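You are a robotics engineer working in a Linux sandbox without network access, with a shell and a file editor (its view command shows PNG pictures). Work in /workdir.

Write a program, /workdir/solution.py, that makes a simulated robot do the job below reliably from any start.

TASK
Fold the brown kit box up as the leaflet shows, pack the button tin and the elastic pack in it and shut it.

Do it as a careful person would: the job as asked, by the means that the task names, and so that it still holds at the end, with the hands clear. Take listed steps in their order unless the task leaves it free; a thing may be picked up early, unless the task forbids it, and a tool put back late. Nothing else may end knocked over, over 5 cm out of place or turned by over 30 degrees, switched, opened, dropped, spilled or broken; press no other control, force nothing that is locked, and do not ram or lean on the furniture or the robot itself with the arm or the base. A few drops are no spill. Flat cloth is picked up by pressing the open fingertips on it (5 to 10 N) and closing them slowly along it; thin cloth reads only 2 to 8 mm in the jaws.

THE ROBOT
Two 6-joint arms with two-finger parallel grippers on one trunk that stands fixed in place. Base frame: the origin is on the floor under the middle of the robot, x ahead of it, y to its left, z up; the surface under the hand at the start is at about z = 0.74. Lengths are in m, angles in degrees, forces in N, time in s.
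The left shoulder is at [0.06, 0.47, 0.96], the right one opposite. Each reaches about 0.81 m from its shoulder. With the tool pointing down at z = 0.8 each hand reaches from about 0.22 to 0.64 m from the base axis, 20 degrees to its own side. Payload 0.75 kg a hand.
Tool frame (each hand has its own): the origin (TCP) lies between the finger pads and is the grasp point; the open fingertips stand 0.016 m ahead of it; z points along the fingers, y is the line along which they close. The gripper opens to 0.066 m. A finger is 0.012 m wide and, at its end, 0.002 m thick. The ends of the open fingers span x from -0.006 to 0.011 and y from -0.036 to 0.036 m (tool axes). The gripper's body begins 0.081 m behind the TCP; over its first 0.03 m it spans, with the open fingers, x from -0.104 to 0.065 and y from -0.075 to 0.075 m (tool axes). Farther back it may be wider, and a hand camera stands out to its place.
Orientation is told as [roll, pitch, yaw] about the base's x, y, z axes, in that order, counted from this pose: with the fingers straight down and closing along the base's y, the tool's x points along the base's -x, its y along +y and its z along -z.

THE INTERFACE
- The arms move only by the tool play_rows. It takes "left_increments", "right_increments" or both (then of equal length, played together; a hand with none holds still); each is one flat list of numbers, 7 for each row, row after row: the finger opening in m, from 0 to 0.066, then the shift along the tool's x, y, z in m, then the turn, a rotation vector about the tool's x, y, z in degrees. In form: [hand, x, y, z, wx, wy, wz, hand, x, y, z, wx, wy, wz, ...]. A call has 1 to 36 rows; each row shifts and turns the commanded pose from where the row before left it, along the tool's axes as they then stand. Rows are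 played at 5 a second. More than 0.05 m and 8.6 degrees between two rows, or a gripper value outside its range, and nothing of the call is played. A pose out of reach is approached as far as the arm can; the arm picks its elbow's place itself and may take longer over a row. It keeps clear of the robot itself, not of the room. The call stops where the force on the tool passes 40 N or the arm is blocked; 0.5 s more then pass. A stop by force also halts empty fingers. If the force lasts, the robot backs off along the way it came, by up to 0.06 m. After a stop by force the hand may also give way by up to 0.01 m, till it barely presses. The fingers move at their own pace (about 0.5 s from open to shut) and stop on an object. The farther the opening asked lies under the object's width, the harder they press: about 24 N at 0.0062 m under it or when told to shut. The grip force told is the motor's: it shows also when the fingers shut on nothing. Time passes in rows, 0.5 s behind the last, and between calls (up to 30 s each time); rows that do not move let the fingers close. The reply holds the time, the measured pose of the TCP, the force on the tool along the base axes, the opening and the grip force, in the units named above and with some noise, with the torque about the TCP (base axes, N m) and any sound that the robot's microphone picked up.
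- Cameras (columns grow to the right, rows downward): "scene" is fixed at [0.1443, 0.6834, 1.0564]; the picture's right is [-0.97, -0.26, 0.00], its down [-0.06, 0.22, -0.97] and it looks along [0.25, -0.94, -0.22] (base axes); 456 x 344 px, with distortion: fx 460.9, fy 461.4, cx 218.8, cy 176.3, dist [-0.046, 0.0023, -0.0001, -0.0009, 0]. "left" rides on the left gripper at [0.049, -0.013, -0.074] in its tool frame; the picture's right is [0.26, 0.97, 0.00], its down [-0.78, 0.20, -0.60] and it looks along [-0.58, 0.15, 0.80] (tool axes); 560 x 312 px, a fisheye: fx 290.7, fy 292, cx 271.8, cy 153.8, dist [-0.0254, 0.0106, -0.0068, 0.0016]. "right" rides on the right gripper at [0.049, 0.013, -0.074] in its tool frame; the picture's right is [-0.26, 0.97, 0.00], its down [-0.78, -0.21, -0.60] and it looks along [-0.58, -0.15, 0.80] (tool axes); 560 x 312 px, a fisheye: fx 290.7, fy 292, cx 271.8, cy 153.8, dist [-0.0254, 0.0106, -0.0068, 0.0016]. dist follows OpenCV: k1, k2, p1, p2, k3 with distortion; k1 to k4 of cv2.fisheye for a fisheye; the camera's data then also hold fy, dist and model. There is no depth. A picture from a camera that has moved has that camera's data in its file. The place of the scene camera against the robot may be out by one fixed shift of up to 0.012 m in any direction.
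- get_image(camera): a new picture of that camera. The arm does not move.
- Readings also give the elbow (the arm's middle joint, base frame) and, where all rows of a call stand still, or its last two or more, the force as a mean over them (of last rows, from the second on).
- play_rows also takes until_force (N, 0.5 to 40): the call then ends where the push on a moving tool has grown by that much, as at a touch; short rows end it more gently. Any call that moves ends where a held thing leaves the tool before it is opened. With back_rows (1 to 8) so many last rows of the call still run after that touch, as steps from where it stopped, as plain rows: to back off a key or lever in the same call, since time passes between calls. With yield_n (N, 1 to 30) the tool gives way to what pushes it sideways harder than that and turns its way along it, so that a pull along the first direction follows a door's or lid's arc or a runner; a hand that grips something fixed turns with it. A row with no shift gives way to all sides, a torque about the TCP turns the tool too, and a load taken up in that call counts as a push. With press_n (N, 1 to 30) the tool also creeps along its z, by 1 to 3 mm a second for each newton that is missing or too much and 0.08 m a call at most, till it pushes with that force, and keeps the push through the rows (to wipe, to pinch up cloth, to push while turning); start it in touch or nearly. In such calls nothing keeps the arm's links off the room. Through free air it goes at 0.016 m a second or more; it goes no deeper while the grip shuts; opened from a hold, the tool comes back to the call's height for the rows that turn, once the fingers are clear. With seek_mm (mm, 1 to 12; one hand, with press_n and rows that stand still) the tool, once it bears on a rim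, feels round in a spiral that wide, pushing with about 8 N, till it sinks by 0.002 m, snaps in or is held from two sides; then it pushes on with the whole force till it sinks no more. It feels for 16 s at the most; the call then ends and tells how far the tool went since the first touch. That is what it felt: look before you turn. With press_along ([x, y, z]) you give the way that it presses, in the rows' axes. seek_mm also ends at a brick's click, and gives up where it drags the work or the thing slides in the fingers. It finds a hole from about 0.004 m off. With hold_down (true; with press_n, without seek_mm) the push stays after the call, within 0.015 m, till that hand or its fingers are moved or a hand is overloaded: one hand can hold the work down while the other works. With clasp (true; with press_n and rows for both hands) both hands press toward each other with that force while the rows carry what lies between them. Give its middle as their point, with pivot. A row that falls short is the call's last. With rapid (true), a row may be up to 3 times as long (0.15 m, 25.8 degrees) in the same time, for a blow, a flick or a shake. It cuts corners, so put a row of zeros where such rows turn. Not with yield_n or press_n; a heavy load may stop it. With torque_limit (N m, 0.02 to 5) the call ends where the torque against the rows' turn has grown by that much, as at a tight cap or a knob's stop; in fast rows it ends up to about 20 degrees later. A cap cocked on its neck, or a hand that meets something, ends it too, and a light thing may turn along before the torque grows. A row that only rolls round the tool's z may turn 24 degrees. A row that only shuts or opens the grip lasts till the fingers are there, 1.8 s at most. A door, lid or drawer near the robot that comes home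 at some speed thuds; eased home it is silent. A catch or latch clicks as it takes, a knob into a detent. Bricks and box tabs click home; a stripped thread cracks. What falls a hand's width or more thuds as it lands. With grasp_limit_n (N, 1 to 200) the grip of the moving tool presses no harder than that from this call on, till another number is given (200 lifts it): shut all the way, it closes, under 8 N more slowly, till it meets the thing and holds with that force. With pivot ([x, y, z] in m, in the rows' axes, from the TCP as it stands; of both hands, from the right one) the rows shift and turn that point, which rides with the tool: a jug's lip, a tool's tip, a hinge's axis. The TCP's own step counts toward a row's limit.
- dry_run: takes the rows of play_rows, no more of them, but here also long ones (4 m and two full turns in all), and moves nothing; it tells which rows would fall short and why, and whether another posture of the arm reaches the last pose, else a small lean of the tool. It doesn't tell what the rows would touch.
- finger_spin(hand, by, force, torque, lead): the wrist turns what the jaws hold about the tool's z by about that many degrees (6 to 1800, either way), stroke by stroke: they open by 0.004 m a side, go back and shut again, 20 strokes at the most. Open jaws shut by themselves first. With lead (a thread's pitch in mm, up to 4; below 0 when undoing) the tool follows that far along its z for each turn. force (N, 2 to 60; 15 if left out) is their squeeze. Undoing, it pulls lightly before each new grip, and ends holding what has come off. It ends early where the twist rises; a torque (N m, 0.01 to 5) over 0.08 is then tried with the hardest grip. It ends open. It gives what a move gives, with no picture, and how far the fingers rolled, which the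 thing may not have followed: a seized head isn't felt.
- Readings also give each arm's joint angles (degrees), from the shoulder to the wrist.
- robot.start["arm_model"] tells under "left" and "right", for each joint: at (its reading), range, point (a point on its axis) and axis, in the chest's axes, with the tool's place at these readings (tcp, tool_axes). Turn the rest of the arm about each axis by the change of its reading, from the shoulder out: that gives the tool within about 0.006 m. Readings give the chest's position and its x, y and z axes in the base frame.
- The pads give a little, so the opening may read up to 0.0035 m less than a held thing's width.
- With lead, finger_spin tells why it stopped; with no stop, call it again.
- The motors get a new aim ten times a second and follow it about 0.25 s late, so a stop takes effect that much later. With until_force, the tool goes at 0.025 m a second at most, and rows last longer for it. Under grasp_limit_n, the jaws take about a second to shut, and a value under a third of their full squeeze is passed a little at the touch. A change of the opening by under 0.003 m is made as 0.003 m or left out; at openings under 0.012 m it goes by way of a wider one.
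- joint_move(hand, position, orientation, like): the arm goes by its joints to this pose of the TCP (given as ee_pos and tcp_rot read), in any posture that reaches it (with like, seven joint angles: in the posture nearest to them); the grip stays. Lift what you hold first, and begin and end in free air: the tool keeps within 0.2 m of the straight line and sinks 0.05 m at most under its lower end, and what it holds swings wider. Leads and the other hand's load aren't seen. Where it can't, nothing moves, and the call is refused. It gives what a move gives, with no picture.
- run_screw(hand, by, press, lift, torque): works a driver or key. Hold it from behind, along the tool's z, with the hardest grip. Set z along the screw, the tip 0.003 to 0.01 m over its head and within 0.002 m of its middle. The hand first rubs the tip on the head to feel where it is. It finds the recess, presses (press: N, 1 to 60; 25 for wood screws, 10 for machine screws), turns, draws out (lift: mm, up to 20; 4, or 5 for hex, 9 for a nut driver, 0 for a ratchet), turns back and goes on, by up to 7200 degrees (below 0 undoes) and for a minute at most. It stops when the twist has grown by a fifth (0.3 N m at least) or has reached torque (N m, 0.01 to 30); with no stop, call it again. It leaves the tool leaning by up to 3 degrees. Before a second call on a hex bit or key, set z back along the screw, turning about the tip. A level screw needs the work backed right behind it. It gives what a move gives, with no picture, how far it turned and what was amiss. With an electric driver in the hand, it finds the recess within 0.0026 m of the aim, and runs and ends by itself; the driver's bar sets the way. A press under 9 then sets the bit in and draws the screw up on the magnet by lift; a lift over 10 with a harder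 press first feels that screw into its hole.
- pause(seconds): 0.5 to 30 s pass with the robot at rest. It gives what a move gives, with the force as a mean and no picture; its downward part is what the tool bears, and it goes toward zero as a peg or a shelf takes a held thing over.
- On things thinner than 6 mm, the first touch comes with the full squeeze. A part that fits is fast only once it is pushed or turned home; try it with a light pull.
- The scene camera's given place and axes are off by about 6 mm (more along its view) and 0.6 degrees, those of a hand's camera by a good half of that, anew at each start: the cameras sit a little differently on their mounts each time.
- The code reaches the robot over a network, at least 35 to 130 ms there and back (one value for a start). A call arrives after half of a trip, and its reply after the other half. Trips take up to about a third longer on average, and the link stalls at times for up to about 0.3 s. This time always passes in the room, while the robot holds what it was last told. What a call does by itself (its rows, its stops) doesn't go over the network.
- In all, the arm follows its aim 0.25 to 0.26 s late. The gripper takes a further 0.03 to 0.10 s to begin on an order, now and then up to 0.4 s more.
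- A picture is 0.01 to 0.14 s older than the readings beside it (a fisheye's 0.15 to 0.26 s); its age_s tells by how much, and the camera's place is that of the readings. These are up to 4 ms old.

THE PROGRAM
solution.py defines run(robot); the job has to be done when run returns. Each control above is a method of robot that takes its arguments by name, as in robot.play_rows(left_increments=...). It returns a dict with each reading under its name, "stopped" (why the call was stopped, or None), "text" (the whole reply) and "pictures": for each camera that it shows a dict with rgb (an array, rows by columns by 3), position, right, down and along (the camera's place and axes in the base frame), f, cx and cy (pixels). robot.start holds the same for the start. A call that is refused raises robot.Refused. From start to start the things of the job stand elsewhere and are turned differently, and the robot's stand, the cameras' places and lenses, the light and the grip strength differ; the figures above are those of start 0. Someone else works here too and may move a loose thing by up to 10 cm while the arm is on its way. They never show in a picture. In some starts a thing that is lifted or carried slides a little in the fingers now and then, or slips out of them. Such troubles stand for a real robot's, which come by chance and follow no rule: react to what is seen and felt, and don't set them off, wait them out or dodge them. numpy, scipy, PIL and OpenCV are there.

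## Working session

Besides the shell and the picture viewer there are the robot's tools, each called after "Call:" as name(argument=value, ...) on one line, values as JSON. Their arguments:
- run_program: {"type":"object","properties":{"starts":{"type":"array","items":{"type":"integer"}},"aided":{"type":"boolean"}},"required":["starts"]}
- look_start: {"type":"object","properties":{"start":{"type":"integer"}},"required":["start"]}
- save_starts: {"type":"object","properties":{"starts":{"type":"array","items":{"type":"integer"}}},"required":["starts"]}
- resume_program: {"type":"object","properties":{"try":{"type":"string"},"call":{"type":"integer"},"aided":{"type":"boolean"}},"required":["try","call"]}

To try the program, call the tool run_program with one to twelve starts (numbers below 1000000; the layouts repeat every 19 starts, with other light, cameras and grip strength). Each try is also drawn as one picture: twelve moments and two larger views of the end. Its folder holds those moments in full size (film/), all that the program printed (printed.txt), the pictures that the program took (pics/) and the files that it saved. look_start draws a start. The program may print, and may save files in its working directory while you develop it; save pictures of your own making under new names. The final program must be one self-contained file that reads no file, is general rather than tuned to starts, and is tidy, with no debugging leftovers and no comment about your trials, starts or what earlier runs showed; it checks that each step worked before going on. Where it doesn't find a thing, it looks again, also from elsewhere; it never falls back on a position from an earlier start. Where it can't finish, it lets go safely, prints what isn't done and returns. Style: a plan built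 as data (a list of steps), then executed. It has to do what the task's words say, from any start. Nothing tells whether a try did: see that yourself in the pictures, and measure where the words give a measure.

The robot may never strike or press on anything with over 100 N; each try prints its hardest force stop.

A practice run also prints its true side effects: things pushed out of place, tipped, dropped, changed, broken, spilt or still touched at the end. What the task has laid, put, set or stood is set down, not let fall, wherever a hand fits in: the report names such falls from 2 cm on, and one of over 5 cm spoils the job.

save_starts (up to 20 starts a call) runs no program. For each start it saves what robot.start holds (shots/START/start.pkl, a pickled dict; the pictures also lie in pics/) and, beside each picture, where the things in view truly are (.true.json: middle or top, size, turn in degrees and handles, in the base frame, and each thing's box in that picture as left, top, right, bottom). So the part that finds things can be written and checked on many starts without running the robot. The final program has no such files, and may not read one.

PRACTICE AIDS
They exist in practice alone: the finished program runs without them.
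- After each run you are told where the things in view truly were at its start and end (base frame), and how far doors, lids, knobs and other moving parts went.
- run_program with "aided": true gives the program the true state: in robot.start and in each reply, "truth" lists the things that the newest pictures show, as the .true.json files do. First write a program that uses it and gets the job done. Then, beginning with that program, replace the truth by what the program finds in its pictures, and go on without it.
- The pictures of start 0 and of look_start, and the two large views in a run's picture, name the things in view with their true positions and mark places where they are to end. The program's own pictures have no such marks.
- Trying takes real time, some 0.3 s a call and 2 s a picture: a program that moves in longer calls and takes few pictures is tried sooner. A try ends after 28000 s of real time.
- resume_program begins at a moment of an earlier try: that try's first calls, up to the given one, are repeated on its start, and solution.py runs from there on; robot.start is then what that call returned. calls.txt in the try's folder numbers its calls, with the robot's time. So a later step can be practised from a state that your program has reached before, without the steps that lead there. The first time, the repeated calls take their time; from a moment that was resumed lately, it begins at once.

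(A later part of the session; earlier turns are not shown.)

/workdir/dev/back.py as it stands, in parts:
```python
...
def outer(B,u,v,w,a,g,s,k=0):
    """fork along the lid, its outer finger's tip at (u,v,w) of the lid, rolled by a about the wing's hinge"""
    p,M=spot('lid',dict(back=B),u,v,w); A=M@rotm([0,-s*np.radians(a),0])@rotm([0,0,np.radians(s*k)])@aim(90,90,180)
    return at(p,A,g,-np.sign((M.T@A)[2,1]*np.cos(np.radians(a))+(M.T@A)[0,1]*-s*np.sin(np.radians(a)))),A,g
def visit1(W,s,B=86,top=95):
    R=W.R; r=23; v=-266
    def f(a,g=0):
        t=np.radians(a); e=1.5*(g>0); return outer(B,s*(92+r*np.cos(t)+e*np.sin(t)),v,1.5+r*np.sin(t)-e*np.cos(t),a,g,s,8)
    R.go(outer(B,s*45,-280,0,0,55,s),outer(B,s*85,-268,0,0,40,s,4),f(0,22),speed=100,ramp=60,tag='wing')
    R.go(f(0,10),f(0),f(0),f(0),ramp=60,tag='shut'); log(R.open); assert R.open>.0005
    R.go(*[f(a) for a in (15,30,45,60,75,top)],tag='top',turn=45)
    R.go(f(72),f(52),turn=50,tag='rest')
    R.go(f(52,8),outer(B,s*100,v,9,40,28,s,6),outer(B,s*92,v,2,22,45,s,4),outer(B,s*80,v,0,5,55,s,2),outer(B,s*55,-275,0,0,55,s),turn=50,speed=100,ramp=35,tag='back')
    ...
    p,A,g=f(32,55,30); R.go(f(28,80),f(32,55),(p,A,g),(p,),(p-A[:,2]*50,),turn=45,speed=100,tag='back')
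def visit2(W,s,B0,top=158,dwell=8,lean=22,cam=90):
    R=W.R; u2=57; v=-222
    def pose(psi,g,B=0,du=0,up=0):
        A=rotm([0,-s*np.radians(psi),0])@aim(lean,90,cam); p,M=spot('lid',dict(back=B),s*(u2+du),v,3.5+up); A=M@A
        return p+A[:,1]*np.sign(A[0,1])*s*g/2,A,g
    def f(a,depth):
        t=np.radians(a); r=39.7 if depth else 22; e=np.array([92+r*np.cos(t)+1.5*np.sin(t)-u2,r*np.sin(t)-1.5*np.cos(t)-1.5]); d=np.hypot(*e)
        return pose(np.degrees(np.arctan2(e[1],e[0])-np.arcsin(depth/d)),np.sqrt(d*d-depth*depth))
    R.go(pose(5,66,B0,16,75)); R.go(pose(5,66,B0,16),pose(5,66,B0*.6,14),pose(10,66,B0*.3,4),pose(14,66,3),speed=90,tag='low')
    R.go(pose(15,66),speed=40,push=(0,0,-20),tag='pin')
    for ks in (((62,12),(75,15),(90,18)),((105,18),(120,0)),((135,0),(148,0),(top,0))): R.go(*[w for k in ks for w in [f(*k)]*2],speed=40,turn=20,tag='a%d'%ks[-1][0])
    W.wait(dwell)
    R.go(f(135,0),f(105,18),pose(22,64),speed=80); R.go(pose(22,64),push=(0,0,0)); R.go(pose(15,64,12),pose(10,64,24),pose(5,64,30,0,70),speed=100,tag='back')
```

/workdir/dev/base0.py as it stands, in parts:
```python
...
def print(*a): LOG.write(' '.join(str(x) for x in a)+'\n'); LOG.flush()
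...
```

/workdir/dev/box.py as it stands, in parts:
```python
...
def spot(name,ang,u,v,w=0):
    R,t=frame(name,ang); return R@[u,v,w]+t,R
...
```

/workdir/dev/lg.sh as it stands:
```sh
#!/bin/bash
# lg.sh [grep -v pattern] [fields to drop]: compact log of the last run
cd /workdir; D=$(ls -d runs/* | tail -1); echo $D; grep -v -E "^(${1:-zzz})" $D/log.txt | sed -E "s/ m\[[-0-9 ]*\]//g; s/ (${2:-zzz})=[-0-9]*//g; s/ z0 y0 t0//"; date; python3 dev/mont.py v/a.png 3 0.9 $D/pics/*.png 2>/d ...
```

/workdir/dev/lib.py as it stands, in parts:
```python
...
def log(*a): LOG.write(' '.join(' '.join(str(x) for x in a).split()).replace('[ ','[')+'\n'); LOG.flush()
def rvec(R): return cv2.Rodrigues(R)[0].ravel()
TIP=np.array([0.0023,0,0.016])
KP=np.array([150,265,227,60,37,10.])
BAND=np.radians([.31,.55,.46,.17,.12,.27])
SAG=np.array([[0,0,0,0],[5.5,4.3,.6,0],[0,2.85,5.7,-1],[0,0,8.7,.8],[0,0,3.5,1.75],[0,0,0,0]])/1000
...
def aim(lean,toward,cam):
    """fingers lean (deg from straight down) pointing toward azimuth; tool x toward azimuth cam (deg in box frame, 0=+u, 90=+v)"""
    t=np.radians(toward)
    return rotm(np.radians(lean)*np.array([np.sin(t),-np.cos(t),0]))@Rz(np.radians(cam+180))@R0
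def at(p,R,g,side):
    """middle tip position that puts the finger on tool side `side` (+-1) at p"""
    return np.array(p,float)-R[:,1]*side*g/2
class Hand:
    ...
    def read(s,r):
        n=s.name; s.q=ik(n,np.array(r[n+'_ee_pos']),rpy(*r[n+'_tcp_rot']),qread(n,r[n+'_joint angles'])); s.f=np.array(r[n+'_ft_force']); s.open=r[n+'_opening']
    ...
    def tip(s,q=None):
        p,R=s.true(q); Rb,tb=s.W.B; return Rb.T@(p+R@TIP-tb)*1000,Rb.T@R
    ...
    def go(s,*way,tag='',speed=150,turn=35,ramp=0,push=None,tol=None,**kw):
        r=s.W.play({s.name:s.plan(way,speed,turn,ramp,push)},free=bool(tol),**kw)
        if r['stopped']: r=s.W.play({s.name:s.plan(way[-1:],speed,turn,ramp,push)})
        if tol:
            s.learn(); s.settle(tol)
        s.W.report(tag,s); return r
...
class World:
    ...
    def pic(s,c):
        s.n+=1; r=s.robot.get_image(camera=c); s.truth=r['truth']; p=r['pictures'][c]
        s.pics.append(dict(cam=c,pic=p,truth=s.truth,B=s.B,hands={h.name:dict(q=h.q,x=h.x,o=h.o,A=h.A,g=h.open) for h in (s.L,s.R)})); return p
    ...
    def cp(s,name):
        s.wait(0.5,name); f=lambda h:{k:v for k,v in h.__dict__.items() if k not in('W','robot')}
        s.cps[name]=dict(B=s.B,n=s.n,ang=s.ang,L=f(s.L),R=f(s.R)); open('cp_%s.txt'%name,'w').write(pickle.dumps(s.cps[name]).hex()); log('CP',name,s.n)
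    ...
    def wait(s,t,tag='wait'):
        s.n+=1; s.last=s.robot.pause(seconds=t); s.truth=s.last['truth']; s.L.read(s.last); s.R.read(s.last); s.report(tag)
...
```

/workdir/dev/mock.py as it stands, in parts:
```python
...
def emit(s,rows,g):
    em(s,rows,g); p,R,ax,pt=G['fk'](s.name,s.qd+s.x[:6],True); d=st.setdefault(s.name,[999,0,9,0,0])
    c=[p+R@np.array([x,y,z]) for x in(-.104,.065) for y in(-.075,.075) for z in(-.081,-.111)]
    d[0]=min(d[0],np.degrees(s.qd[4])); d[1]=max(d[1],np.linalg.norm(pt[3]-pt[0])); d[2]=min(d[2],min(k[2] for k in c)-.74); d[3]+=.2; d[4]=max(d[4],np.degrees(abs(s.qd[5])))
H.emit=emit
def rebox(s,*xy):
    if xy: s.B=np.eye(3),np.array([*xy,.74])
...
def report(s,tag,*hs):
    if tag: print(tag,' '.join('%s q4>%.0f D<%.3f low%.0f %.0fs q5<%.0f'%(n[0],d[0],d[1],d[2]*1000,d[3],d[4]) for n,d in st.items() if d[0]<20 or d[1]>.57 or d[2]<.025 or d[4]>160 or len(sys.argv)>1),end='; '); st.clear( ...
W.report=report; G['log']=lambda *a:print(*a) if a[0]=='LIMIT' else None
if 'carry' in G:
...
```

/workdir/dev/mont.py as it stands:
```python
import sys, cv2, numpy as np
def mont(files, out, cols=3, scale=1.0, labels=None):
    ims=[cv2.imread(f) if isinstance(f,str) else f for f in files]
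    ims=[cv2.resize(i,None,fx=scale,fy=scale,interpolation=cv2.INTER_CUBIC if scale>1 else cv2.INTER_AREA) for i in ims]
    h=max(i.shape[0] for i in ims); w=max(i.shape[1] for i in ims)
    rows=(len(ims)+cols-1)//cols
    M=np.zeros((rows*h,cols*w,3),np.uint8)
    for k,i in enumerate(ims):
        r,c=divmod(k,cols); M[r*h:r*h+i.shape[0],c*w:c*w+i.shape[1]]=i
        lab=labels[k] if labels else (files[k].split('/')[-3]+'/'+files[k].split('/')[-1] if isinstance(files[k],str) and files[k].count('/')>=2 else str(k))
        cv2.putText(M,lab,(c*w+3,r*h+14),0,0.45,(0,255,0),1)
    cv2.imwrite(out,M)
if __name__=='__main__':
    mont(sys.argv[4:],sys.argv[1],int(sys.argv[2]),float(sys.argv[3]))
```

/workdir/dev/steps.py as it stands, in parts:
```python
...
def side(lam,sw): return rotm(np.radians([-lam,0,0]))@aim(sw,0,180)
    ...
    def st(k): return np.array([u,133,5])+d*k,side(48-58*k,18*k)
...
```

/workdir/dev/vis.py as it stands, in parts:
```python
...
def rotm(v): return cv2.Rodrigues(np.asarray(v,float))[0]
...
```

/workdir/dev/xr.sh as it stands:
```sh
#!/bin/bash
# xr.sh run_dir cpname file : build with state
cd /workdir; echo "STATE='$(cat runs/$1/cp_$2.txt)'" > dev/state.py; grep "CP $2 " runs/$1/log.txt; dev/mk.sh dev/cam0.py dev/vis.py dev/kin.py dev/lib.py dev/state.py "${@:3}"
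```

```bash
cd /workdir; python3 - <<'E'
s=open('dev/back.py').read()
a=s.index('def visit1'); b=s.index('def visit2')
s=s[:a]+'''def visit1(W,s,B,B1,top=95):
    R=W.R; r=23; v=-266
    def f(a,g=0,B=B):
        t=np.radians(a); e=1.5 if g else 0; return outer(B,s*(92+r*np.cos(t)+e*np.sin(t)),v,1.5+r*np.sin(t)-e*np.cos(t),a,g,s,8)
    if B>70: R.go(outer(B,s*45,-280,0,0,55,s),outer(B,s*85,-268,0,0,40,s,4),f(0,22),speed=100,ramp=60,tag='wing'); R.go(f(0,10),f(0),f(0),f(0),ramp=60,tag='shut')
    else:
        p,A,g=f(0); R.go((p-A[:,2]*95,A,64)); R.go((p,),(p,),(p,A,0),(p,),(p,),speed=100,tag='shut')
    log(R.open); assert R.open>.0005
    R.go(*[f(a) for a in (15,30,45,60,75,top)],tag='top',turn=45)
    p,A,g=f(52,0,B1); R.go(f(72),f(52),f(52,0,(B+B1)/2),(p,A),(p,A,24),(p,),(p-A[:,2]*35,),(p-A[:,2]*95,),turn=50,speed=100,tag='back')
def flap(W,B0,top=108):
    R=W.R
    def f(B,a,g=0):
        p,M=spot('flap',dict(back=B,flap=a),0,-309,1.5); return p,M@aim(90,90,180),g
    p,A,g=f(B0,0); R.go((p-A[:,2]*55,A,64)); R.go((p,),(p,),(p,A,0),(p,),(p,),speed=100,tag='shut'); log(R.open); assert R.open>.0005
    R.go(*[f(B0+(22-B0)*k/6,top*k/6) for k in range(1,7)],tag='top',turn=40); W.wait(1)
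    p,A,g=f(B0,55,30); R.go(f(24,80),f(B0,55),(p,A,g),(p,),(p-A[:,2]*50,),turn=45,speed=100,tag='back')
'''+s[b:]
open('dev/back.py','w').write(s)
E
cat > dev/e17.py <<'E'
def run(robot):
    W=World(robot); L,R=W.L,W.R; W.rebox(); B=lambda:min(45,W.ang['B']+W.ang['Lid']*.75)
    visit1(W,-1,86,55); W.wait(.5); W.rebox(); visit1(W,1,B(),B()); W.rebox(); W.cp('v1'); flap(W,B()); W.pic('scene'); W.cp('fl')
    W.rebox(); visit2(W,1,B()); W.pic('scene'); W.rebox(); visit2(W,-1,B()); W.pic('scene'); W.cp('v2')
E
dev/xr.sh 061_start6 up dev/box.py dev/steps.py dev/back.py dev/e17.py; python3 dev/mock.py | tail -c 300
```

```text
CP up 313
ut ; top ; back ; shut ; top ; back ; low ; pin ; a90 ; a120 r q4>23 D<0.296 low9 1s q5<46; a158 r q4>23 D<0.286 low7 1s q5<48; back r q4>22 D<0.441 low7 6s q5<117; low ; pin ; a90 ; a120 r q4>59 D<0.363 low9 1s q5<81; a158 r q4>58 D<0.367 low7 1s q5<81; back r q4>45 D<0.367 low7 5s q5<130; mock ok
```

Call:
resume_program(try="061_start6", call=313, aided=true)

```text
start 6: the program ran to its end; ended at 521 s after 59 calls; force stops 1, the hardest at 40 N; side effects: kit box front is still touched; kit box inner is still touched; kit box lid is still touched; kit box right dust is still touched; picture: runs/065_start6/film.png
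truly, at the start (base frame, m): brown kit box middle [0.377, -0.12, 0.741], turned 161.0 degrees; button tin middle [0.428, 0.218, 0.755], turned 29.0 degrees; brown kit box inside top [0.377, -0.122, 0.743], turned 161.0 degrees; elastic pack middle [0.393, 0.294, 0.755], turned 20.0 degrees; notions tray middle [0.411, 0.256, 0.746], turned 25.0 degrees; brown kit box right side middle [0.262, -0.082, 0.741], turned to 0.0 degrees (shut 90.0, open 0.0); brown kit box front wall middle [0.412, -0.015, 0.741], turned to -0.0 degrees (shut 90.0, open 0.0); brown kit box right front ear middle [0.298, 0.025, 0.741], turned to -0.0 degrees (shut 90.0, open 0.0); brown kit box wall top middle [0.421, 0.011, 0.741], turned to -0.0 degrees (shut 90.0, open 0.0); brown kit box back wall middle [0.342, -0.226, 0.741], turned to -0.0 degrees (shut 90.0, open 0.0); brown kit box inner wall middle [0.43, 0.037, 0.741], turned to -0.0 degrees (shut 90.0, open 0.0); brown kit box right back ear middle [0.227, -0.187, 0.741], turned to 0.0 degrees (shut 90.0, open 0.0); brown kit box left side middle [0.492, -0.159, 0.741], turned to 0.0 degrees (shut 90.0, open 0.0); brown kit box left front ear middle [0.528, -0.052, 0.741], turned to -0.0 degrees (shut 90.0, open 0.0); brown kit box left back ear middle [0.457, -0.264, 0.741], turned to 0.0 degrees (shut 90.0, open 0.0); brown kit box lid middle [0.308, -0.326, 0.741], turned to -0.0 degrees (shut 90.0, open 0.0)
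truly, at the end (base frame, m): brown kit box middle [0.349, -0.138, 0.741], turned -178.0 degrees; button tin middle [0.428, 0.218, 0.755], turned 29.0 degrees; brown kit box inside top [0.349, -0.139, 0.743], turned -178.0 degrees; elastic pack middle [0.393, 0.294, 0.755], turned 20.0 degrees; brown kit box inner wall middle [0.346, -0.058, 0.766], turned to 89.6 degrees (shut 90.0, open 0.0); brown kit box front wall middle [0.346, -0.051, 0.766], turned to 90.1 degrees (shut 90.0, open 0.0); brown kit box wall top middle [0.346, -0.055, 0.79], turned to 91.0 degrees (shut 90.0, open 0.0); brown kit box right lid wing middle [0.253, -0.361, 0.758], turned to 58.3 degrees (shut 90.0, open 0.0); brown kit box right front ear middle [0.279, -0.056, 0.766], turned to 89.7 degrees (shut 90.0, open 0.0); brown kit box lid middle [0.355, -0.355, 0.741], turned to 0.0 degrees (shut 90.0, open 0.0); brown kit box lid flap middle [0.358, -0.447, 0.758], turned to 57.5 degrees (shut 90.0, open 0.0); brown kit box right side middle [0.252, -0.141, 0.766], turned to 90.2 degrees (shut 90.0, open 0.0); brown kit box left side middle [0.445, -0.135, 0.766], turned to 89.4 degrees (shut 90.0, open 0.0); brown kit box back wall middle [0.352, -0.249, 0.741], turned to -0.0 degrees (shut 90.0, open 0.0); brown kit box right back ear middle [0.282, -0.221, 0.766], turned to 95.0 degrees (shut 90.0, open 0.0); brown kit box left lid wing middle [0.449, -0.355, 0.76], turned to 84.0 degrees (shut 90.0, open 0.0)
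truly, parts that move: brown kit box right side turns from 90 (shut) to 0 (open) degrees: 0 at the start, 0 to 90.2 on the way, 90.2 at the end; brown kit box front wall turns from 90 (shut) to 0 (open) degrees: -0 at the start, -0 to 90.4 on the way, 90.1 at the end; brown kit box right front ear turns from 90 (shut) to 0 (open) degrees: -0 at the start, -0 to 89.8 on the way, 89.7 at the end; brown kit box wall top turns from 90 (shut) to 0 (open) degrees: -0 at the start, -0 to 91 on the way, 91 at the end; brown kit box back wall turns from 90 (shut) to 0 (open) degrees: -0 at the start, -0.1 to 80.1 on the way, -0 at the end; brown kit box inner wall turns from 90 (shut) to 0 (open) degrees: -0 at the start, -0 to 89.8 on the way, 89.6 at the end; brown kit box right back ear turns from 90 (shut) to 0 (open) degrees: 0 at the start, 0 to 95.1 on the way, 95 at the end; brown kit box left side turns from 90 (shut) to 0 (open) degrees: 0 at the start, 0 to 89.4 on the way, 89.4 at the end
```

```bash
cd /workdir; dev/lg.sh 'TEXT .*joints' '(F|I|T|feL|feR|sL|sR|beL|beR)'
```

```text
runs/065_start6
wing r[-115 -92 180] e[0 -2 -1] f[7 4 1] box 0 0 z1 y0 t0 B=80 Fl=1 Lid=7
shut r[-116 -100 179] e[-1 -1 -1] f[3 5 1] box 0 0 z1 y0 t0 B=80 Fl=1 Lid=7 wR=1
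0.0019
top r[-91 -78 180] e[-1 -2 -3] f[-4 -6 0] box 0 0 z1 y0 t0 B=80 Fl=1 Lid=7 wR=94
back r[-118 -219 241] e[-3 1 -1] f[-1 1 -6] box 0 0 B=33 Fl=1 Lid=-1 wR=47
wait box 0 0 B=33 Fl=1 Lid=-1 wR=47
shut r[112 -239 100] e[-3 -1 2] f[-4 1 4] box 0 0 B=34 Fl=1 Lid=-1
0.0019
top r[90 -228 118] e[0 -2 1] f[10 -1 -4] box -1 0 B=35 Fl=1 Lid=-1 wL=94
back r[112 -301 175] e[-2 1 2] f[-1 1 -5] box -1 0 B=34 Fl=1 Lid=-1 wL=47
v1 box 0 0 B=34 Fl=1 Lid=-1 wL=47
CP v1 331
shut r[-2 -273 126] e[-2 -1 1] f[-1 0 4] box 0 0 B=35 Fl=1 Lid=-1 wL=47 wR=47
0.0019
top r[-2 -277 89] e[-2 -1 0] f[-6 -4 2] box 0 0 B=22 Fl=108 wL=47 wR=47
wait box 0 0 B=22 Fl=108 wL=47 wR=47
back r[-2 -265 181] e[-2 -1 1] f[-1 0 -5] box 0 0 B=30 Fl=58 wL=47 wR=47
fl box 0 0 B=30 Fl=58 wL=47 wR=47
CP fl 342
low r[90 -222 19] e[1 -1 1] f[4 2 3] box 0 0 B=5 Fl=58 Lid=-3 wL=50
pin r[89 -223 12] e[0 -1 0] f[5 1 22] box 0 0 Fl=58 wL=51
a90 r[82 -225 14] e[2 -3 0] f[11 2 7] box -1 -1 Fl=58 wL=80
a120 r[73 -227 12] e[4 -5 -1] f[14 4 19] box -1 -1 Fl=58 wL=111
a158 r[65 -228 8] e[1 -6 0] f[-2 1 13] box -1 -1 Fl=58 wL=142 wR=47
wait box -2 -1 Fl=58 wL=142 wR=47
back r[88 -168 136] e[-1 -1 2] f[-8 -5 0] box -2 -1 Fl=58 wL=84
low r[-92 -223 18] e[-3 -1 0] f[-3 -1 -6] box 1 -0 B=2 Fl=58 Lid=-1 wL=84 wR=50
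pin r[-92 -224 12] e[-3 -2 0] f[-8 2 29] box 1 -0 Fl=58 wL=84 wR=51
TEXT stops so far: 1, the hardest at 40 N
TEXT stopped in row 5 (right hand): the force on the tool passed its limit at 40 N (the readings are from after the stop); the commanded pose is now the measured one
STOP stopped in row 5 (right hand): the force on the tool passed its limit
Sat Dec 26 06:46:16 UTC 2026
```

```bash
cd /workdir
python3 - <<'E'
s=open('dev/back.py').read()
b=s.index('def visit2')
s=s[:b]+'''def visit2(W,s,B0,top=172,dwell=8):
    R=W.R; H,o,A0=((s*92,-222,0),(s,0,0),aim(22,90,90)) if s else ((0,-298.1,0),(0,-1,0),aim(0,0,180)); H,o=np.array(H),np.array(o,float)
    def pose(psi,g,B=0,du=0,up=0):
        A=rotm(np.cross(o,[0,0,1])*np.radians(psi))@A0; p,M=spot('lid',dict(back=B),*(H+o*(du-35)+[0,0,3.5+up])); sd=np.sign(A[:,1]@o); A=M@A
        return p+A[:,1]*sd*g/2,A,g
    def f(a,depth):
        t=np.radians(a); r=39.7 if depth else 22; e=np.array([35+r*np.cos(t)+1.5*np.sin(t),r*np.sin(t)-1.5*np.cos(t)-1.5]); d=np.hypot(*e)
        return pose(np.degrees(np.arctan2(e[1],e[0])-np.arcsin(depth/d)),np.sqrt(d*d-depth*depth))
    R.go(pose(5,66,B0,16,75)); R.go(pose(5,66,B0,16),pose(5,66,B0*.6,14),pose(10,66,B0*.3,4),pose(14,66,3),speed=90,tag='low')
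    R.go(pose(15,66),speed=40,push=(0,0,-11),tag='pin')
    for ks in (((62,12),(75,15),(90,18)),((105,18),(120,0)),((135,0),(148,0),(160,0),(top,0))): R.go(*[w for k in ks for w in [f(*k)]*2],speed=40,turn=20,tag='a%d'%ks[-1][0]); log(R.open)
    W.wait(dwell)
    R.go(f(135,0),f(105,18),pose(22,64),speed=80); R.go(pose(22,64),push=(0,0,0)); R.go(pose(15,64,12),pose(10,64,24),pose(5,64,30,0,70),speed=100,tag='back')
'''
open('dev/back.py','w').write(s)
E
cat > dev/e17.py <<'E'
def run(robot):
    W=World(robot); L,R=W.L,W.R; W.rebox(); B=lambda:min(45,W.ang['B']+W.ang['Lid']*.75)
    visit2(W,1,B()); W.pic('scene'); W.rebox(); W.wait(.5); visit2(W,-1,B()); W.pic('scene'); W.rebox(); W.cp('v2'); visit2(W,0,B(),dwell=12); W.pic('scene'); W.cp('v3')
E
dev/xr.sh 065_start6 fl dev/box.py dev/steps.py dev/back.py dev/e17.py; python3 dev/mock.py | tail -c 400
```

```text
CP fl 342
low ; pin ; a90 ; a120 r q4>23 D<0.290 low9 1s q5<47; a172 r q4>22 D<0.327 low7 2s q5<50; back r q4>22 D<0.438 low4 7s q5<118; low ; pin ; a90 ; a120 r q4>58 D<0.357 low9 1s q5<81; a172 r q4>41 D<0.361 low7 2s q5<81; back r q4>45 D<0.361 low7 5s q5<132; low ; pin ; a90 ; a120 ; a172 ; back ; mock ok
```

Call:
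resume_program(try="065_start6", call=342, aided=true)

```text
start 6: the program ran to its end; ended at 539 s after 38 calls; force stops 1, the hardest at 51 N; side effects: kit box front is still touched; kit box inner is still touched; kit box right dust is still touched; picture: runs/066_start6/film.png
truly, at the start (base frame, m): brown kit box middle [0.377, -0.12, 0.741], turned 161.0 degrees; button tin middle [0.428, 0.218, 0.755], turned 29.0 degrees; brown kit box inside top [0.377, -0.122, 0.743], turned 161.0 degrees; elastic pack middle [0.393, 0.294, 0.755], turned 20.0 degrees; notions tray middle [0.411, 0.256, 0.746], turned 25.0 degrees; brown kit box right side middle [0.262, -0.082, 0.741], turned to 0.0 degrees (shut 90.0, open 0.0); brown kit box front wall middle [0.412, -0.015, 0.741], turned to -0.0 degrees (shut 90.0, open 0.0); brown kit box right front ear middle [0.298, 0.025, 0.741], turned to -0.0 degrees (shut 90.0, open 0.0); brown kit box wall top middle [0.421, 0.011, 0.741], turned to -0.0 degrees (shut 90.0, open 0.0); brown kit box back wall middle [0.342, -0.226, 0.741], turned to -0.0 degrees (shut 90.0, open 0.0); brown kit box inner wall middle [0.43, 0.037, 0.741], turned to -0.0 degrees (shut 90.0, open 0.0); brown kit box right back ear middle [0.227, -0.187, 0.741], turned to 0.0 degrees (shut 90.0, open 0.0); brown kit box left side middle [0.492, -0.159, 0.741], turned to 0.0 degrees (shut 90.0, open 0.0); brown kit box left front ear middle [0.528, -0.052, 0.741], turned to -0.0 degrees (shut 90.0, open 0.0); brown kit box left back ear middle [0.457, -0.264, 0.741], turned to 0.0 degrees (shut 90.0, open 0.0); brown kit box lid middle [0.308, -0.326, 0.741], turned to -0.0 degrees (shut 90.0, open 0.0)
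truly, at the end (base frame, m): brown kit box middle [0.347, -0.138, 0.741], turned -179.0 degrees; button tin middle [0.428, 0.218, 0.755], turned 29.0 degrees; brown kit box inside top [0.347, -0.14, 0.743], turned -179.0 degrees; elastic pack middle [0.393, 0.294, 0.755], turned 20.0 degrees; brown kit box inner wall middle [0.345, -0.058, 0.766], turned to 89.6 degrees (shut 90.0, open 0.0); brown kit box front wall middle [0.345, -0.051, 0.766], turned to 90.0 degrees (shut 90.0, open 0.0); brown kit box wall top middle [0.345, -0.055, 0.79], turned to 91.1 degrees (shut 90.0, open 0.0); brown kit box right lid wing middle [0.259, -0.36, 0.761], turned to 91.8 degrees (shut 90.0, open 0.0); brown kit box right front ear middle [0.278, -0.056, 0.766], turned to 89.6 degrees (shut 90.0, open 0.0); brown kit box lid middle [0.351, -0.355, 0.742], turned to -0.3 degrees (shut 90.0, open 0.0); brown kit box lid flap middle [0.352, -0.447, 0.759], turned to 57.5 degrees (shut 90.0, open 0.0); brown kit box right side middle [0.25, -0.14, 0.766], turned to 90.2 degrees (shut 90.0, open 0.0); brown kit box left side middle [0.443, -0.136, 0.766], turned to 89.4 degrees (shut 90.0, open 0.0); brown kit box back wall middle [0.349, -0.249, 0.742], turned to 0.2 degrees (shut 90.0, open 0.0); brown kit box right back ear middle [0.279, -0.22, 0.766], turned to 94.9 degrees (shut 90.0, open 0.0); brown kit box left lid wing middle [0.452, -0.357, 0.758], turned to 61.1 degrees (shut 90.0, open 0.0)
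truly, parts that move: brown kit box right side turns from 90 (shut) to 0 (open) degrees: 0 at the start, 0 to 90.2 on the way, 90.2 at the end; brown kit box front wall turns from 90 (shut) to 0 (open) degrees: -0 at the start, -0 to 90.4 on the way, 90 at the end; brown kit box right front ear turns from 90 (shut) to 0 (open) degrees: -0 at the start, -0 to 89.8 on the way, 89.6 at the end; brown kit box wall top turns from 90 (shut) to 0 (open) degrees: -0 at the start, -0 to 91.1 on the way, 91.1 at the end; brown kit box back wall turns from 90 (shut) to 0 (open) degrees: -0 at the start, -0.1 to 80.1 on the way, 0.2 at the end; brown kit box inner wall turns from 90 (shut) to 0 (open) degrees: -0 at the start, -0 to 89.8 on the way, 89.6 at the end; brown kit box right back ear turns from 90 (shut) to 0 (open) degrees: 0 at the start, 0 to 95.1 on the way, 94.9 at the end; brown kit box left side turns from 90 (shut) to 0 (open) degrees: 0 at the start, 0 to 89.4 on the way, 89.4 at the end
```

```bash
cd /workdir; dev/lg.sh 'TEXT .*joints' '(F|I|T|feL|feR|sL|sR|beL|beR)'
```

```text
runs/066_start6
low r[90 -223 20] e[1 -1 1] f[4 2 3] box 0 0 B=5 Fl=58 Lid=-3 wL=50
pin r[89 -223 12] e[0 -1 0] f[3 2 12] box 0 0 Fl=58 wL=51
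a90 r[83 -226 16] e[3 -4 2] f[10 2 3] box -2 -1 z0 y-1 t0 Fl=58 wL=70
0.0506
a120 r[73 -228 13] e[4 -6 0] f[8 0 12] box -3 -1 z0 y-1 t0 Fl=58 wL=103
0.0307
a172 r[70 -230 6] e[6 -8 1] f[2 0 7] box -4 -1 z0 y-2 t0 Fl=58 wL=104
0.0151
wait box -4 -1 z0 y-2 t0 Fl=58 wL=104
back r[88 -168 134] e[-1 -2 1] f[-8 -5 -1] box -4 -1 z0 y-2 t0 Fl=58 wL=61
wait box 0 0 Fl=58 wL=61
low r[-91 -224 18] e[-2 -2 0] f[-4 -1 -6] box 0 0 B=2 Fl=58 Lid=-1 wR=48
pin r[-91 -224 12] e[-2 -2 0] f[-8 0 22] box 0 0 Fl=58 wR=49
a90 r[-84 -224 14] e[-5 -2 0] f[-12 2 23] box 0 0 Fl=58 wL=61 wR=82
0.0479
a120 r[-77 -224 12] e[-7 -2 0] f[-15 2 22] box 0 0 Fl=58 wL=61 wR=112
0.0292
a172 r[-69 -225 9] e[-5 -3 4] f[-2 -5 29] box 0 0 z1 y0 t0 Fl=58 wL=61 wR=149
0.0168
wait box 0 0 z1 y0 t0 Fl=58 wL=61 wR=150
TEXT stops so far: 1, the hardest at 51 N
TEXT stopped in row 6 (right hand): the force on the tool passed its limit at 51 N (the readings are from after the stop); the commanded pose is now the measured one
STOP stopped in row 6 (right hand): the force on the tool passed its limit
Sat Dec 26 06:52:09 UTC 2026
```

```bash
cd /workdir; python3 - <<'E'
s=open('dev/back.py').read()
s=s.replace("push=(0,0,-11),tag='pin')","push=(0,0,-(18 if s>0 else 11)),tag='pin')")
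s=s.replace("R.go(*[w for k in ks for w in [f(*k)]*2],speed=40,turn=20,tag","R.go(*[f(*k) for k in ks],speed=40,turn=20,ramp=14,tag")
s=s.replace("R.go(f(135,0),f(105,18),pose(22,64),speed=80); R.go(pose(22,64),push=(0,0,0)); R.go(pose(15,64,12),","R.go((*f(150,0),(0,0,-3)),f(135,0),(*f(105,18),(0,0,0)),pose(22,64,3),speed=80,ramp=30); R.go(pose(15,64,12),")
open('dev/back.py','w').write(s)
E
dev/xr.sh 065_start6 fl dev/box.py dev/steps.py dev/back.py dev/e17.py; python3 dev/mock.py | tail -c 30
```

```text
CP fl 342
 a120 ; a172 ; back ; mock ok
```

Call:
resume_program(try="065_start6", call=342, aided=true)

```text
start 6: the program ran to its end; ended at 516 s after 22 calls; force stops 0; side effects: kit box front is still touched; kit box inner is still touched; picture: runs/067_start6/film.png
truly, at the start (base frame, m): brown kit box middle [0.377, -0.12, 0.741], turned 161.0 degrees; button tin middle [0.428, 0.218, 0.755], turned 29.0 degrees; brown kit box inside top [0.377, -0.122, 0.743], turned 161.0 degrees; elastic pack middle [0.393, 0.294, 0.755], turned 20.0 degrees; notions tray middle [0.411, 0.256, 0.746], turned 25.0 degrees; brown kit box right side middle [0.262, -0.082, 0.741], turned to 0.0 degrees (shut 90.0, open 0.0); brown kit box front wall middle [0.412, -0.015, 0.741], turned to -0.0 degrees (shut 90.0, open 0.0); brown kit box right front ear middle [0.298, 0.025, 0.741], turned to -0.0 degrees (shut 90.0, open 0.0); brown kit box wall top middle [0.421, 0.011, 0.741], turned to -0.0 degrees (shut 90.0, open 0.0); brown kit box back wall middle [0.342, -0.226, 0.741], turned to -0.0 degrees (shut 90.0, open 0.0); brown kit box inner wall middle [0.43, 0.037, 0.741], turned to -0.0 degrees (shut 90.0, open 0.0); brown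 kit box right back ear middle [0.227, -0.187, 0.741], turned to 0.0 degrees (shut 90.0, open 0.0); brown kit box left side middle [0.492, -0.159, 0.741], turned to 0.0 degrees (shut 90.0, open 0.0); brown kit box left front ear middle [0.528, -0.052, 0.741], turned to -0.0 degrees (shut 90.0, open 0.0); brown kit box left back ear middle [0.457, -0.264, 0.741], turned to 0.0 degrees (shut 90.0, open 0.0); brown kit box lid middle [0.308, -0.326, 0.741], turned to -0.0 degrees (shut 90.0, open 0.0)
truly, at the end (base frame, m): brown kit box middle [0.342, -0.138, 0.741], turned 178.0 degrees; button tin middle [0.428, 0.218, 0.755], turned 29.0 degrees; brown kit box inside top [0.342, -0.14, 0.743], turned 178.0 degrees; elastic pack middle [0.393, 0.294, 0.755], turned 20.0 degrees; brown kit box inner wall middle [0.344, -0.058, 0.766], turned to 89.6 degrees (shut 90.0, open 0.0); brown kit box front wall middle [0.345, -0.052, 0.766], turned to 90.4 degrees (shut 90.0, open 0.0); brown kit box wall top middle [0.345, -0.056, 0.79], turned to 91.0 degrees (shut 90.0, open 0.0); brown kit box right front ear middle [0.277, -0.053, 0.766], turned to 89.8 degrees (shut 90.0, open 0.0); brown kit box right lid wing middle [0.229, -0.355, 0.756], turned to 46.9 degrees (shut 90.0, open 0.0); brown kit box right side middle [0.245, -0.135, 0.766], turned to 90.2 degrees (shut 90.0, open 0.0); brown kit box left side middle [0.438, -0.142, 0.766], turned to 89.4 degrees (shut 90.0, open 0.0); brown kit box lid middle [0.334, -0.355, 0.742], turned to -0.4 degrees (shut 90.0, open 0.0); brown kit box lid flap middle [0.331, -0.448, 0.759], turned to 57.5 degrees (shut 90.0, open 0.0); brown kit box right back ear middle [0.27, -0.217, 0.766], turned to 94.9 degrees (shut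 90.0, open 0.0); brown kit box left back ear middle [0.409, -0.219, 0.766], turned to 99.9 degrees (shut 90.0, open 0.0); brown kit box back wall middle [0.338, -0.25, 0.742], turned to 0.3 degrees (shut 90.0, open 0.0)
truly, parts that move: brown kit box right side turns from 90 (shut) to 0 (open) degrees: 0 at the start, 0 to 90.2 on the way, 90.2 at the end; brown kit box front wall turns from 90 (shut) to 0 (open) degrees: -0 at the start, -0 to 90.4 on the way, 90.4 at the end; brown kit box right front ear turns from 90 (shut) to 0 (open) degrees: -0 at the start, -0 to 89.9 on the way, 89.8 at the end; brown kit box wall top turns from 90 (shut) to 0 (open) degrees: -0 at the start, -0 to 91 on the way, 91 at the end; brown kit box back wall turns from 90 (shut) to 0 (open) degrees: -0 at the start, -0.1 to 5.2 on the way, 0.3 at the end; brown kit box inner wall turns from 90 (shut) to 0 (open) degrees: -0 at the start, -0 to 89.7 on the way, 89.6 at the end; brown kit box right back ear turns from 90 (shut) to 0 (open) degrees: 0 at the start, 0 to 95 on the way, 94.9 at the end; brown kit box left side turns from 90 (shut) to 0 (open) degrees: 0 at the start, 0 to 89.4 on the way, 89.4 at the end
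```

```bash
cd /workdir; dev/lg.sh 'TEXT .*joints' '(F|I|T|feL|feR|sL|sR|beL|beR)'
```

```text
runs/067_start6
low r[90 -223 20] e[1 -1 1] f[4 2 3] box 0 0 B=5 Fl=58 Lid=-3 wL=50
pin r[89 -223 12] e[0 -1 0] f[5 2 16] box 0 0 Fl=58 wL=51
a90 r[82 -228 15] e[3 -6 1] f[12 2 4] box -4 -1 z0 y-2 t0 Fl=58 wL=59
0.0504
a120 r[77 -231 15] e[7 -9 2] f[12 1 19] box -8 -1 z0 y-4 t0 Fl=58 wL=63
0.034
a172 r[81 -231 18] e[18 -9 13] f[-3 -2 28] box -8 -1 z0 y-4 t0 Fl=58 wL=57
0.0189
wait box -9 -1 z0 y-4 t0 Fl=58 wL=57
back r[86 -169 134] e[-3 -2 0] f[-8 -5 0] box -8 -1 z0 y-4 t0 wL=47
wait box 0 0 wL=47
SHORT right hand would fall short: row 3, 4 (r (row 3: the arm would meet the robot's body; short by 0.015 m and 0.0 degrees; another posture of th
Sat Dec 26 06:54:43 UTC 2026
```

```bash
cd /workdir
python3 - <<'E'
s=open('dev/back.py').read()
a=s.index('def visit1'); b=s.index('def flap')
s=s[:a]+'''def visit1(W,s,B,B1,top=150,dwell=10):
    R=W.R; r=32; v=-267
    def f(a,g=0,B=B):
        t=np.radians(a); e=1.5 if g else 0; return outer(B,s*(92+r*np.cos(t)+e*np.sin(t)),v,1.5+r*np.sin(t)-e*np.cos(t),a,g,s,11)
    if B>70: R.go(outer(B,s*45,-280,0,0,55,s),outer(B,s*85,-268,0,0,40,s,4),f(0,22),speed=100,ramp=60,tag='wing'); R.go(f(0,10),f(0),f(0),f(0),ramp=60,tag='shut')
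    else:
        p,A,g=f(0); R.go((p-A[:,2]*95,A,64)); R.go((p,),(p,),(p,A,0),(p,),(p,),speed=100,tag='shut')
    log(R.open); assert R.open>.0005
    R.go(*[f(a) for a in (15,30,45)],tag='a45',turn=45); log(R.open); R.go(*[f(a,0,B+(B1-B)*(a-45)/60) for a in (60,75,90,105)],tag='a105',turn=45)
    for a in (120,135,top): R.go(f(a-7,0,B1),f(a,0,B1),tag='a%d'%a); log(R.open)
    W.pic('scene'); W.wait(dwell)
    p,A,g=f(92,0,B1); R.go(f(130,0,B1),f(110,0,B1),(p,A),(p,A,24),(p,),(p-A[:,2]*35,),(p-A[:,2]*95,),turn=50,speed=100,tag='back')
'''+s[b:]
open('dev/back.py','w').write(s)
E
cat > dev/e17.py <<'E'
def run(robot):
    W=World(robot); L,R=W.L,W.R; W.rebox(); B=lambda:min(45,W.ang['B']+W.ang['Lid']*.75)
    visit1(W,-1,86,60); W.wait(.5); W.rebox(); visit1(W,1,B(),B()); W.rebox(); W.pic('scene'); W.cp('v1')
E
dev/xr.sh 061_start6 up dev/box.py dev/steps.py dev/back.py dev/e17.py; python3 dev/mock.py 1| tail -c 900
```

```text
CP up 313
wing r q4>55 D<0.432 low260 2s q5<59; shut r q4>54 D<0.306 low259 1s q5<58; a45 r q4>56 D<0.350 low260 2s q5<105; a105 r q4>57 D<0.343 low222 2s q5<115; a120 r q4>59 D<0.310 low215 1s q5<124; a135 r q4>61 D<0.317 low212 1s q5<135; a150 r q4>63 D<0.321 low211 1s q5<145; back r q4>55 D<0.339 low211 3s q5<138; shut r q4>78 D<0.527 low129 5s q5<94; a45 r q4>76 D<0.486 low143 2s q5<64; a105 r q4>60 D<0.462 low166 2s q5<126; a120 r q4>57 D<0.396 low171 1s q5<144; a135 r q4>55 D<0.377 low161 1s q5<164; LIMIT right [ -1.6  10.4 121.   56.   53.6 175.5] [  64.3 -202.8  140.4]
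```

```bash
cd /workdir; sed -i 's/@rotm(\[0,0,np.radians(s\*k)\])@aim(90,90,180)$/@rotm([0,0,np.radians(s*k)])@aim(90,90,90-90*s)/' dev/back.py; dev/xr.sh 061_start6 up dev/box.py dev/steps.py dev/back.py dev/e17.py; python3 dev/mock.py 1| tail -c 500
```

```text
CP up 313
56 D<0.350 low260 2s q5<105; a105 r q4>57 D<0.343 low222 2s q5<115; a120 r q4>59 D<0.310 low215 1s q5<124; a135 r q4>61 D<0.317 low212 1s q5<135; a150 r q4>63 D<0.321 low211 1s q5<145; back r q4>55 D<0.339 low211 3s q5<138; shut r q4>78 D<0.523 low135 5s q5<159; a45 r q4>76 D<0.481 low145 2s q5<148; a105 r q4>60 D<0.459 low148 2s q5<109; a120 r q4>57 D<0.397 low151 1s q5<49; a135 r q4>55 D<0.379 low146 1s q5<30; a150 r q4>54 D<0.364 low145 1s q5<10; back r q4>55 D<0.447 low145 3s q5<71; mock ok
```

Call:
resume_program(try="061_start6", call=313, aided=true)

```text
start 6: the program ran to its end; ended at 497 s after 39 calls; force stops 0; side effects: kit box front is still touched; kit box inner is still touched; picture: runs/068_start6/film.png
truly, at the start (base frame, m): brown kit box middle [0.377, -0.12, 0.741], turned 161.0 degrees; button tin middle [0.428, 0.218, 0.755], turned 29.0 degrees; brown kit box inside top [0.377, -0.122, 0.743], turned 161.0 degrees; elastic pack middle [0.393, 0.294, 0.755], turned 20.0 degrees; notions tray middle [0.411, 0.256, 0.746], turned 25.0 degrees; brown kit box right side middle [0.262, -0.082, 0.741], turned to 0.0 degrees (shut 90.0, open 0.0); brown kit box front wall middle [0.412, -0.015, 0.741], turned to -0.0 degrees (shut 90.0, open 0.0); brown kit box right front ear middle [0.298, 0.025, 0.741], turned to -0.0 degrees (shut 90.0, open 0.0); brown kit box wall top middle [0.421, 0.011, 0.741], turned to -0.0 degrees (shut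 90.0, open 0.0); brown kit box back wall middle [0.342, -0.226, 0.741], turned to -0.0 degrees (shut 90.0, open 0.0); brown kit box inner wall middle [0.43, 0.037, 0.741], turned to -0.0 degrees (shut 90.0, open 0.0); brown kit box right back ear middle [0.227, -0.187, 0.741], turned to 0.0 degrees (shut 90.0, open 0.0); brown kit box left side middle [0.492, -0.159, 0.741], turned to 0.0 degrees (shut 90.0, open 0.0); brown kit box left front ear middle [0.528, -0.052, 0.741], turned to -0.0 degrees (shut 90.0, open 0.0); brown kit box left back ear middle [0.457, -0.264, 0.741], turned to 0.0 degrees (shut 90.0, open 0.0); brown kit box lid middle [0.308, -0.326, 0.741], turned to -0.0 degrees (shut 90.0, open 0.0)
truly, at the end (base frame, m): brown kit box middle [0.349, -0.137, 0.741], turned -178.0 degrees; button tin middle [0.428, 0.218, 0.755], turned 29.0 degrees; brown kit box inside top [0.349, -0.139, 0.743], turned -178.0 degrees; elastic pack middle [0.393, 0.294, 0.755], turned 20.0 degrees; brown kit box inner wall middle [0.347, -0.057, 0.766], turned to 89.7 degrees (shut 90.0, open 0.0); brown kit box front wall middle [0.346, -0.051, 0.766], turned to 90.2 degrees (shut 90.0, open 0.0); brown kit box wall top middle [0.346, -0.055, 0.79], turned to 91.0 degrees (shut 90.0, open 0.0); brown kit box right front ear middle [0.279, -0.057, 0.766], turned to 89.7 degrees (shut 90.0, open 0.0); brown kit box left front ear middle [0.414, -0.052, 0.766], turned to 89.7 degrees (shut 90.0, open 0.0); brown kit box right side middle [0.253, -0.141, 0.766], turned to 90.2 degrees (shut 90.0, open 0.0); brown kit box lid flap middle [0.36, -0.425, 0.857], turned to -9.9 degrees (shut 90.0, open 0.0); brown kit box left side middle [0.446, -0.134, 0.766],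 turned to 89.4 degrees (shut 90.0, open 0.0); brown kit box left lid wing middle [0.449, -0.325, 0.827], turned to 85.9 degrees (shut 90.0, open 0.0); brown kit box right back ear middle [0.283, -0.221, 0.766], turned to 95.0 degrees (shut 90.0, open 0.0); brown kit box left back ear middle [0.422, -0.213, 0.766], turned to 100.1 degrees (shut 90.0, open 0.0); brown kit box lid middle [0.356, -0.336, 0.809], turned to -2.9 degrees (shut 90.0, open 0.0)
truly, parts that move: brown kit box right side turns from 90 (shut) to 0 (open) degrees: 0 at the start, 0 to 90.2 on the way, 90.2 at the end; brown kit box front wall turns from 90 (shut) to 0 (open) degrees: -0 at the start, -0 to 90.4 on the way, 90.2 at the end; brown kit box right front ear turns from 90 (shut) to 0 (open) degrees: -0 at the start, -0 to 89.8 on the way, 89.7 at the end; brown kit box wall top turns from 90 (shut) to 0 (open) degrees: -0 at the start, -0 to 91 on the way, 91 at the end; brown kit box back wall turns from 90 (shut) to 0 (open) degrees: -0 at the start, -0 to 80.2 on the way, 33.1 at the end; brown kit box inner wall turns from 90 (shut) to 0 (open) degrees: -0 at the start, -0 to 89.8 on the way, 89.7 at the end; brown kit box right back ear turns from 90 (shut) to 0 (open) degrees: 0 at the start, 0 to 95.1 on the way, 95 at the end; brown kit box left side turns from 90 (shut) to 0 (open) degrees: 0 at the start, 0 to 89.4 on the way, 89.4 at the end
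```

```bash
cd /workdir; dev/lg.sh 'TEXT .*joints' '(F|I|T|feL|feR|sL|sR|beL|beR)'
```

```text
runs/068_start6
wing r[-124 -92 181] e[0 -2 -1] f[6 4 1] box 0 0 z1 y0 t0 B=80 Fl=1 Lid=7 wR=1
shut r[-125 -101 181] e[-1 -2 -1] f[4 5 0] box 0 0 z1 y0 t0 B=80 Fl=1 Lid=7 wR=1
0.0019
a45 r[-116 -79 181] e[-2 -2 -2] f[-4 -7 -1] box 0 0 B=80 Fl=1 Lid=7 wR=44
0.0019
a105 r[-85 -151 171] e[-1 -1 -2] f[1 2 3] box 0 0 B=55 Fl=1 Lid=6 wR=104
a120 r[-77 -153 170] e[-1 0 -1] f[-6 -3 0] box -1 0 B=56 Lid=5 wR=119
0.0019
a135 r[-71 -157 168] e[-1 0 -1] f[-7 -1 1] box -1 0 B=56 Fl=-11 Lid=5 wR=133
0.0019
a150 r[-66 -165 164] e[-2 -2 -2] f[-6 -3 0] box -1 0 B=57 Fl=-23 Lid=2 wR=146
0.0023
wait box -1 0 B=59 Fl=-22 wR=146
back r[-93 -180 263] e[-2 0 -1] f[-1 2 -5] box -1 0 B=31 Fl=-10 Lid=-1 wR=87
wait box -1 0 B=31 Fl=-10 Lid=-1 wR=87
shut r[122 -241 93] e[-2 2 2] f[9 -3 0] box 0 0 B=32 Fl=-10 Lid=-1
0.0019
a45 r[113 -231 112] e[-2 0 1] f[13 -1 -6] box 0 0 z1 y0 t0 B=32 Fl=-10 Lid=-1 wL=44
0.0019
a105 r[83 -227 119] e[-1 0 1] f[8 -2 -4] box 0 0 z1 y0 t0 B=33 Fl=-10 Lid=-3 wL=104 wR=87
a120 r[75 -229 116] e[-1 0 1] f[10 -1 -4] box 0 0 z1 y0 t0 B=33 Fl=-10 Lid=-3 wL=119 wR=87
0.0019
a135 r[69 -232 111] e[-1 0 0] f[5 0 -2] box 0 0 z1 y0 t0 B=33 Fl=-13 Lid=-3 wL=134 wR=87
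0.0019
a150 r[65 -237 105] e[0 -2 0] f[2 1 2] box 0 0 z1 y0 t1 B=33 Fl=-21 Lid=-5 wL=144 wR=87
0.0027
wait box -1 0 z1 y0 t0 B=33 Fl=-21 Lid=-6 wL=144 wR=87
back r[89 -297 183] e[-1 2 2] f[-2 1 -5] box -1 0 B=33 Fl=-10 Lid=-3 wL=86
v1 box 0 0 B=33 Fl=-10 Lid=-3 wL=86
CP v1 352
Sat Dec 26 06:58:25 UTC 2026
```

```bash
cd /workdir
python3 - <<'E'
s=open('dev/back.py').read()
a=s.index('def flap')
s=s[:a]+'''def flap(W,B0,top=143,dwell=15,B1=4):
    R=W.R
    def f(B,a,g=0):
        p,M=spot('flap',dict(back=B,flap=a),-18,-312,1.5); return p,M@aim(90,90,180),g
    p,A,g=f(B0,-5); R.go((p-A[:,2]*55,A,64)); R.go((p,),(p,),(p,A,0),(p,),(p,),speed=100,tag='shut'); log(R.open); assert R.open>.0005
    R.go(*[f(B0+(B1-B0)*k/8,top*k/9) for k in range(1,9)],tag='a8',turn=40); R.go(f(B1,top),tag='top'); W.pic('scene'); W.wait(dwell)
    p,A,g=f(24,86,26); R.go(f(B1+4,120),f(16,100),f(24,86),(p,A,g),(p,),(p-A[:,2]*60,),turn=45,speed=100,tag='back')
def prod(B,th,s,lean,g):
    A=aim(lean,90,180); p,M=spot('lid',dict(back=B,lid=th),0,-135.4-s,0)
    return at(p,A,g,-np.sign(A[1,1])),A,g
def hook(v,w,lean,g): A=side(lean,15); return at((-10,v,w),A,g,-1),A,g
def close(W,B0):
    L,R=W.L,W.R; p,A,g=prod(B0-6,0,138,68,64)
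    R.go((p-A[:,2]*70+[0,0,60],A,g)); R.go((p-A[:,2]*60,),(p,),speed=100,tag='under')
    R.go(*[prod(B,0,138,68-(B-20)*.1,64) for B in np.linspace(B0+4,90,8)],speed=100,tag='B90')
    R.go(prod(90,12,135,60,64),prod(90,26,130,60,64),speed=80,tag='t26'); W.pic('scene')
    t,A=L.tip(); L.go((t,A),push=(0,0,0)); L.go(hook(68,14,0,30),hook(66,16,12,44),hook(70,36,22,52),hook(71,45,30,56),ramp=40,speed=60,tag='hook'); W.pic('scene')
    R.go(prod(90,36,128,60,64),prod(90,46,127,56,30),prod(90,54,126,50,0),ramp=50,speed=80,tag='t54'); W.cp('t54')
def tuck(W):
    L,R=W.L,W.R
    for th in (62,68,73,77,81): R.go(prod(90,th,126,50-(th-54)*.4,0),speed=50,tag='t%d'%th)
    W.pic('scene'); W.pic('left'); L.go(hook(76,55,32,56),hook(100,90,35,56),hook(170,120,35,56),speed=80,tag='out')
    R.go(prod(90,86,126,38,0),tag='t86'); R.go(prod(90,90,126,38,0),tag='t90')
    for f in (8,16): R.go(prod(90,90,126,38,0),push=(0,0,-f),tag='f%d'%f)
    W.pic('scene'); W.cp('shut'); R.go(prod(90,90,126,38,0),push=(0,0,0))
    for th in (84,76,60): R.go(prod(90,th,126,38,0),speed=30,tag='up')
    W.wait(5); W.pic('scene')
'''
open('dev/back.py','w').write(s)
s=open('dev/mock.py').read()
s=s.replace("[999,0,9,0,0]","[999,0,9,0,0,0]").replace("d[3]+=.2;","d[3]+=.2; d[5]=max(d[5],np.degrees(s.qd[4]));").replace("'%s q4>%.0f D<%.3f low%.0f %.0fs q5<%.0f'%(n[0],d[0],","'%s q4 %.0f..%.0f D<%.3f low%.0f %.0fs q5<%.0f'%(n[0],d[0],d[5],").replace("if d[0]<20 or","if d[0]<20 or d[5]>118 or").replace("    if tag: print(tag,","    if tag and any(d[0]<20 or d[5]>118 or d[1]>.57 or d[2]<.025 or d[4]>160 or len(sys.argv)>1 for d in st.values()): print(tag,").replace("end='; '); st.clear()","end='; ')\n    if tag: st.clear()")
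open('dev/mock.py','w').write(s)
E
cat > dev/e17.py <<'E'
def run(robot):
    W=World(robot); L,R=W.L,W.R; W.rebox(); B=lambda:min(45,W.ang['B']+W.ang['Lid']*.75)
    flap(W,B()); W.rebox(); W.pic('scene'); W.cp('fl'); close(W,B()); tuck(W)
E
dev/xr.sh 068_start6 v1 dev/box.py dev/steps.py dev/back.py dev/e17.py; python3 dev/mock.py 1| tail -c 1900
```

```text
CP v1 352
shut r q4 81..88 D<0.427 low91 5s q5<63; a8 r q4 41..76 D<0.339 low50 4s q5<62; top r q4 64..73 D<0.369 low13 1s q5<70; back r q4 55..69 D<0.357 low32 3s q5<66; under r q4 70..95 D<0.392 low75 5s q5<65; B90 r q4 64..80 D<0.329 low90 4s q5<62; t26 r q4 56..62 D<0.340 low179 2s q5<34; hook l q4 20..71 D<0.577 low66 4s q5<76; t54 r q4 44..54 D<0.354 low130 3s q5<36; t62 r q4 41..42 D<0.362 low122 1s q5<30; t68 r q4 38..39 D<0.368 low115 1s q5<27; t73 r q4 37..38 D<0.372 low109 0s q5<24; t77 r q4 35..36 D<0.376 low104 1s q5<22; t81 r q4 34..35 D<0.379 low99 1s q5<20; out l q4 14..17 D<0.459 low72 2s q5<66; t86 r q4 33..34 D<0.382 low90 1s q5<19; t90 r q4 33..33 D<0.382 low82 1s q5<21; f8 r q4 33..33 D<0.382 low82 1s q5<21; f16 r q4 33..33 D<0.382 low82 1s q5<21; up r q4 33..34 D<0.382 low82 1s q5<21; up r q4 34..35 D<0.381 low101 1s q5<16; up r q4 35..38 D<0.380 low117 1s q5<13; mock ok
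```

```bash
cd /workdir; sed -i 's/def hook(v,w,lean,g): A=side(lean,15)/def hook(v,w,lean,g): A=side(lean,15-.7*lean)/' dev/back.py; dev/xr.sh 068_start6 v1 dev/box.py dev/steps.py dev/back.py dev/e17.py; python3 dev/mock.py | tail -c 900
```

```text
CP v1 352
top r q4 64..73 D<0.369 low13 1s q5<70; hook l q4 43..71 D<0.577 low73 4s q5<73; mock ok
```

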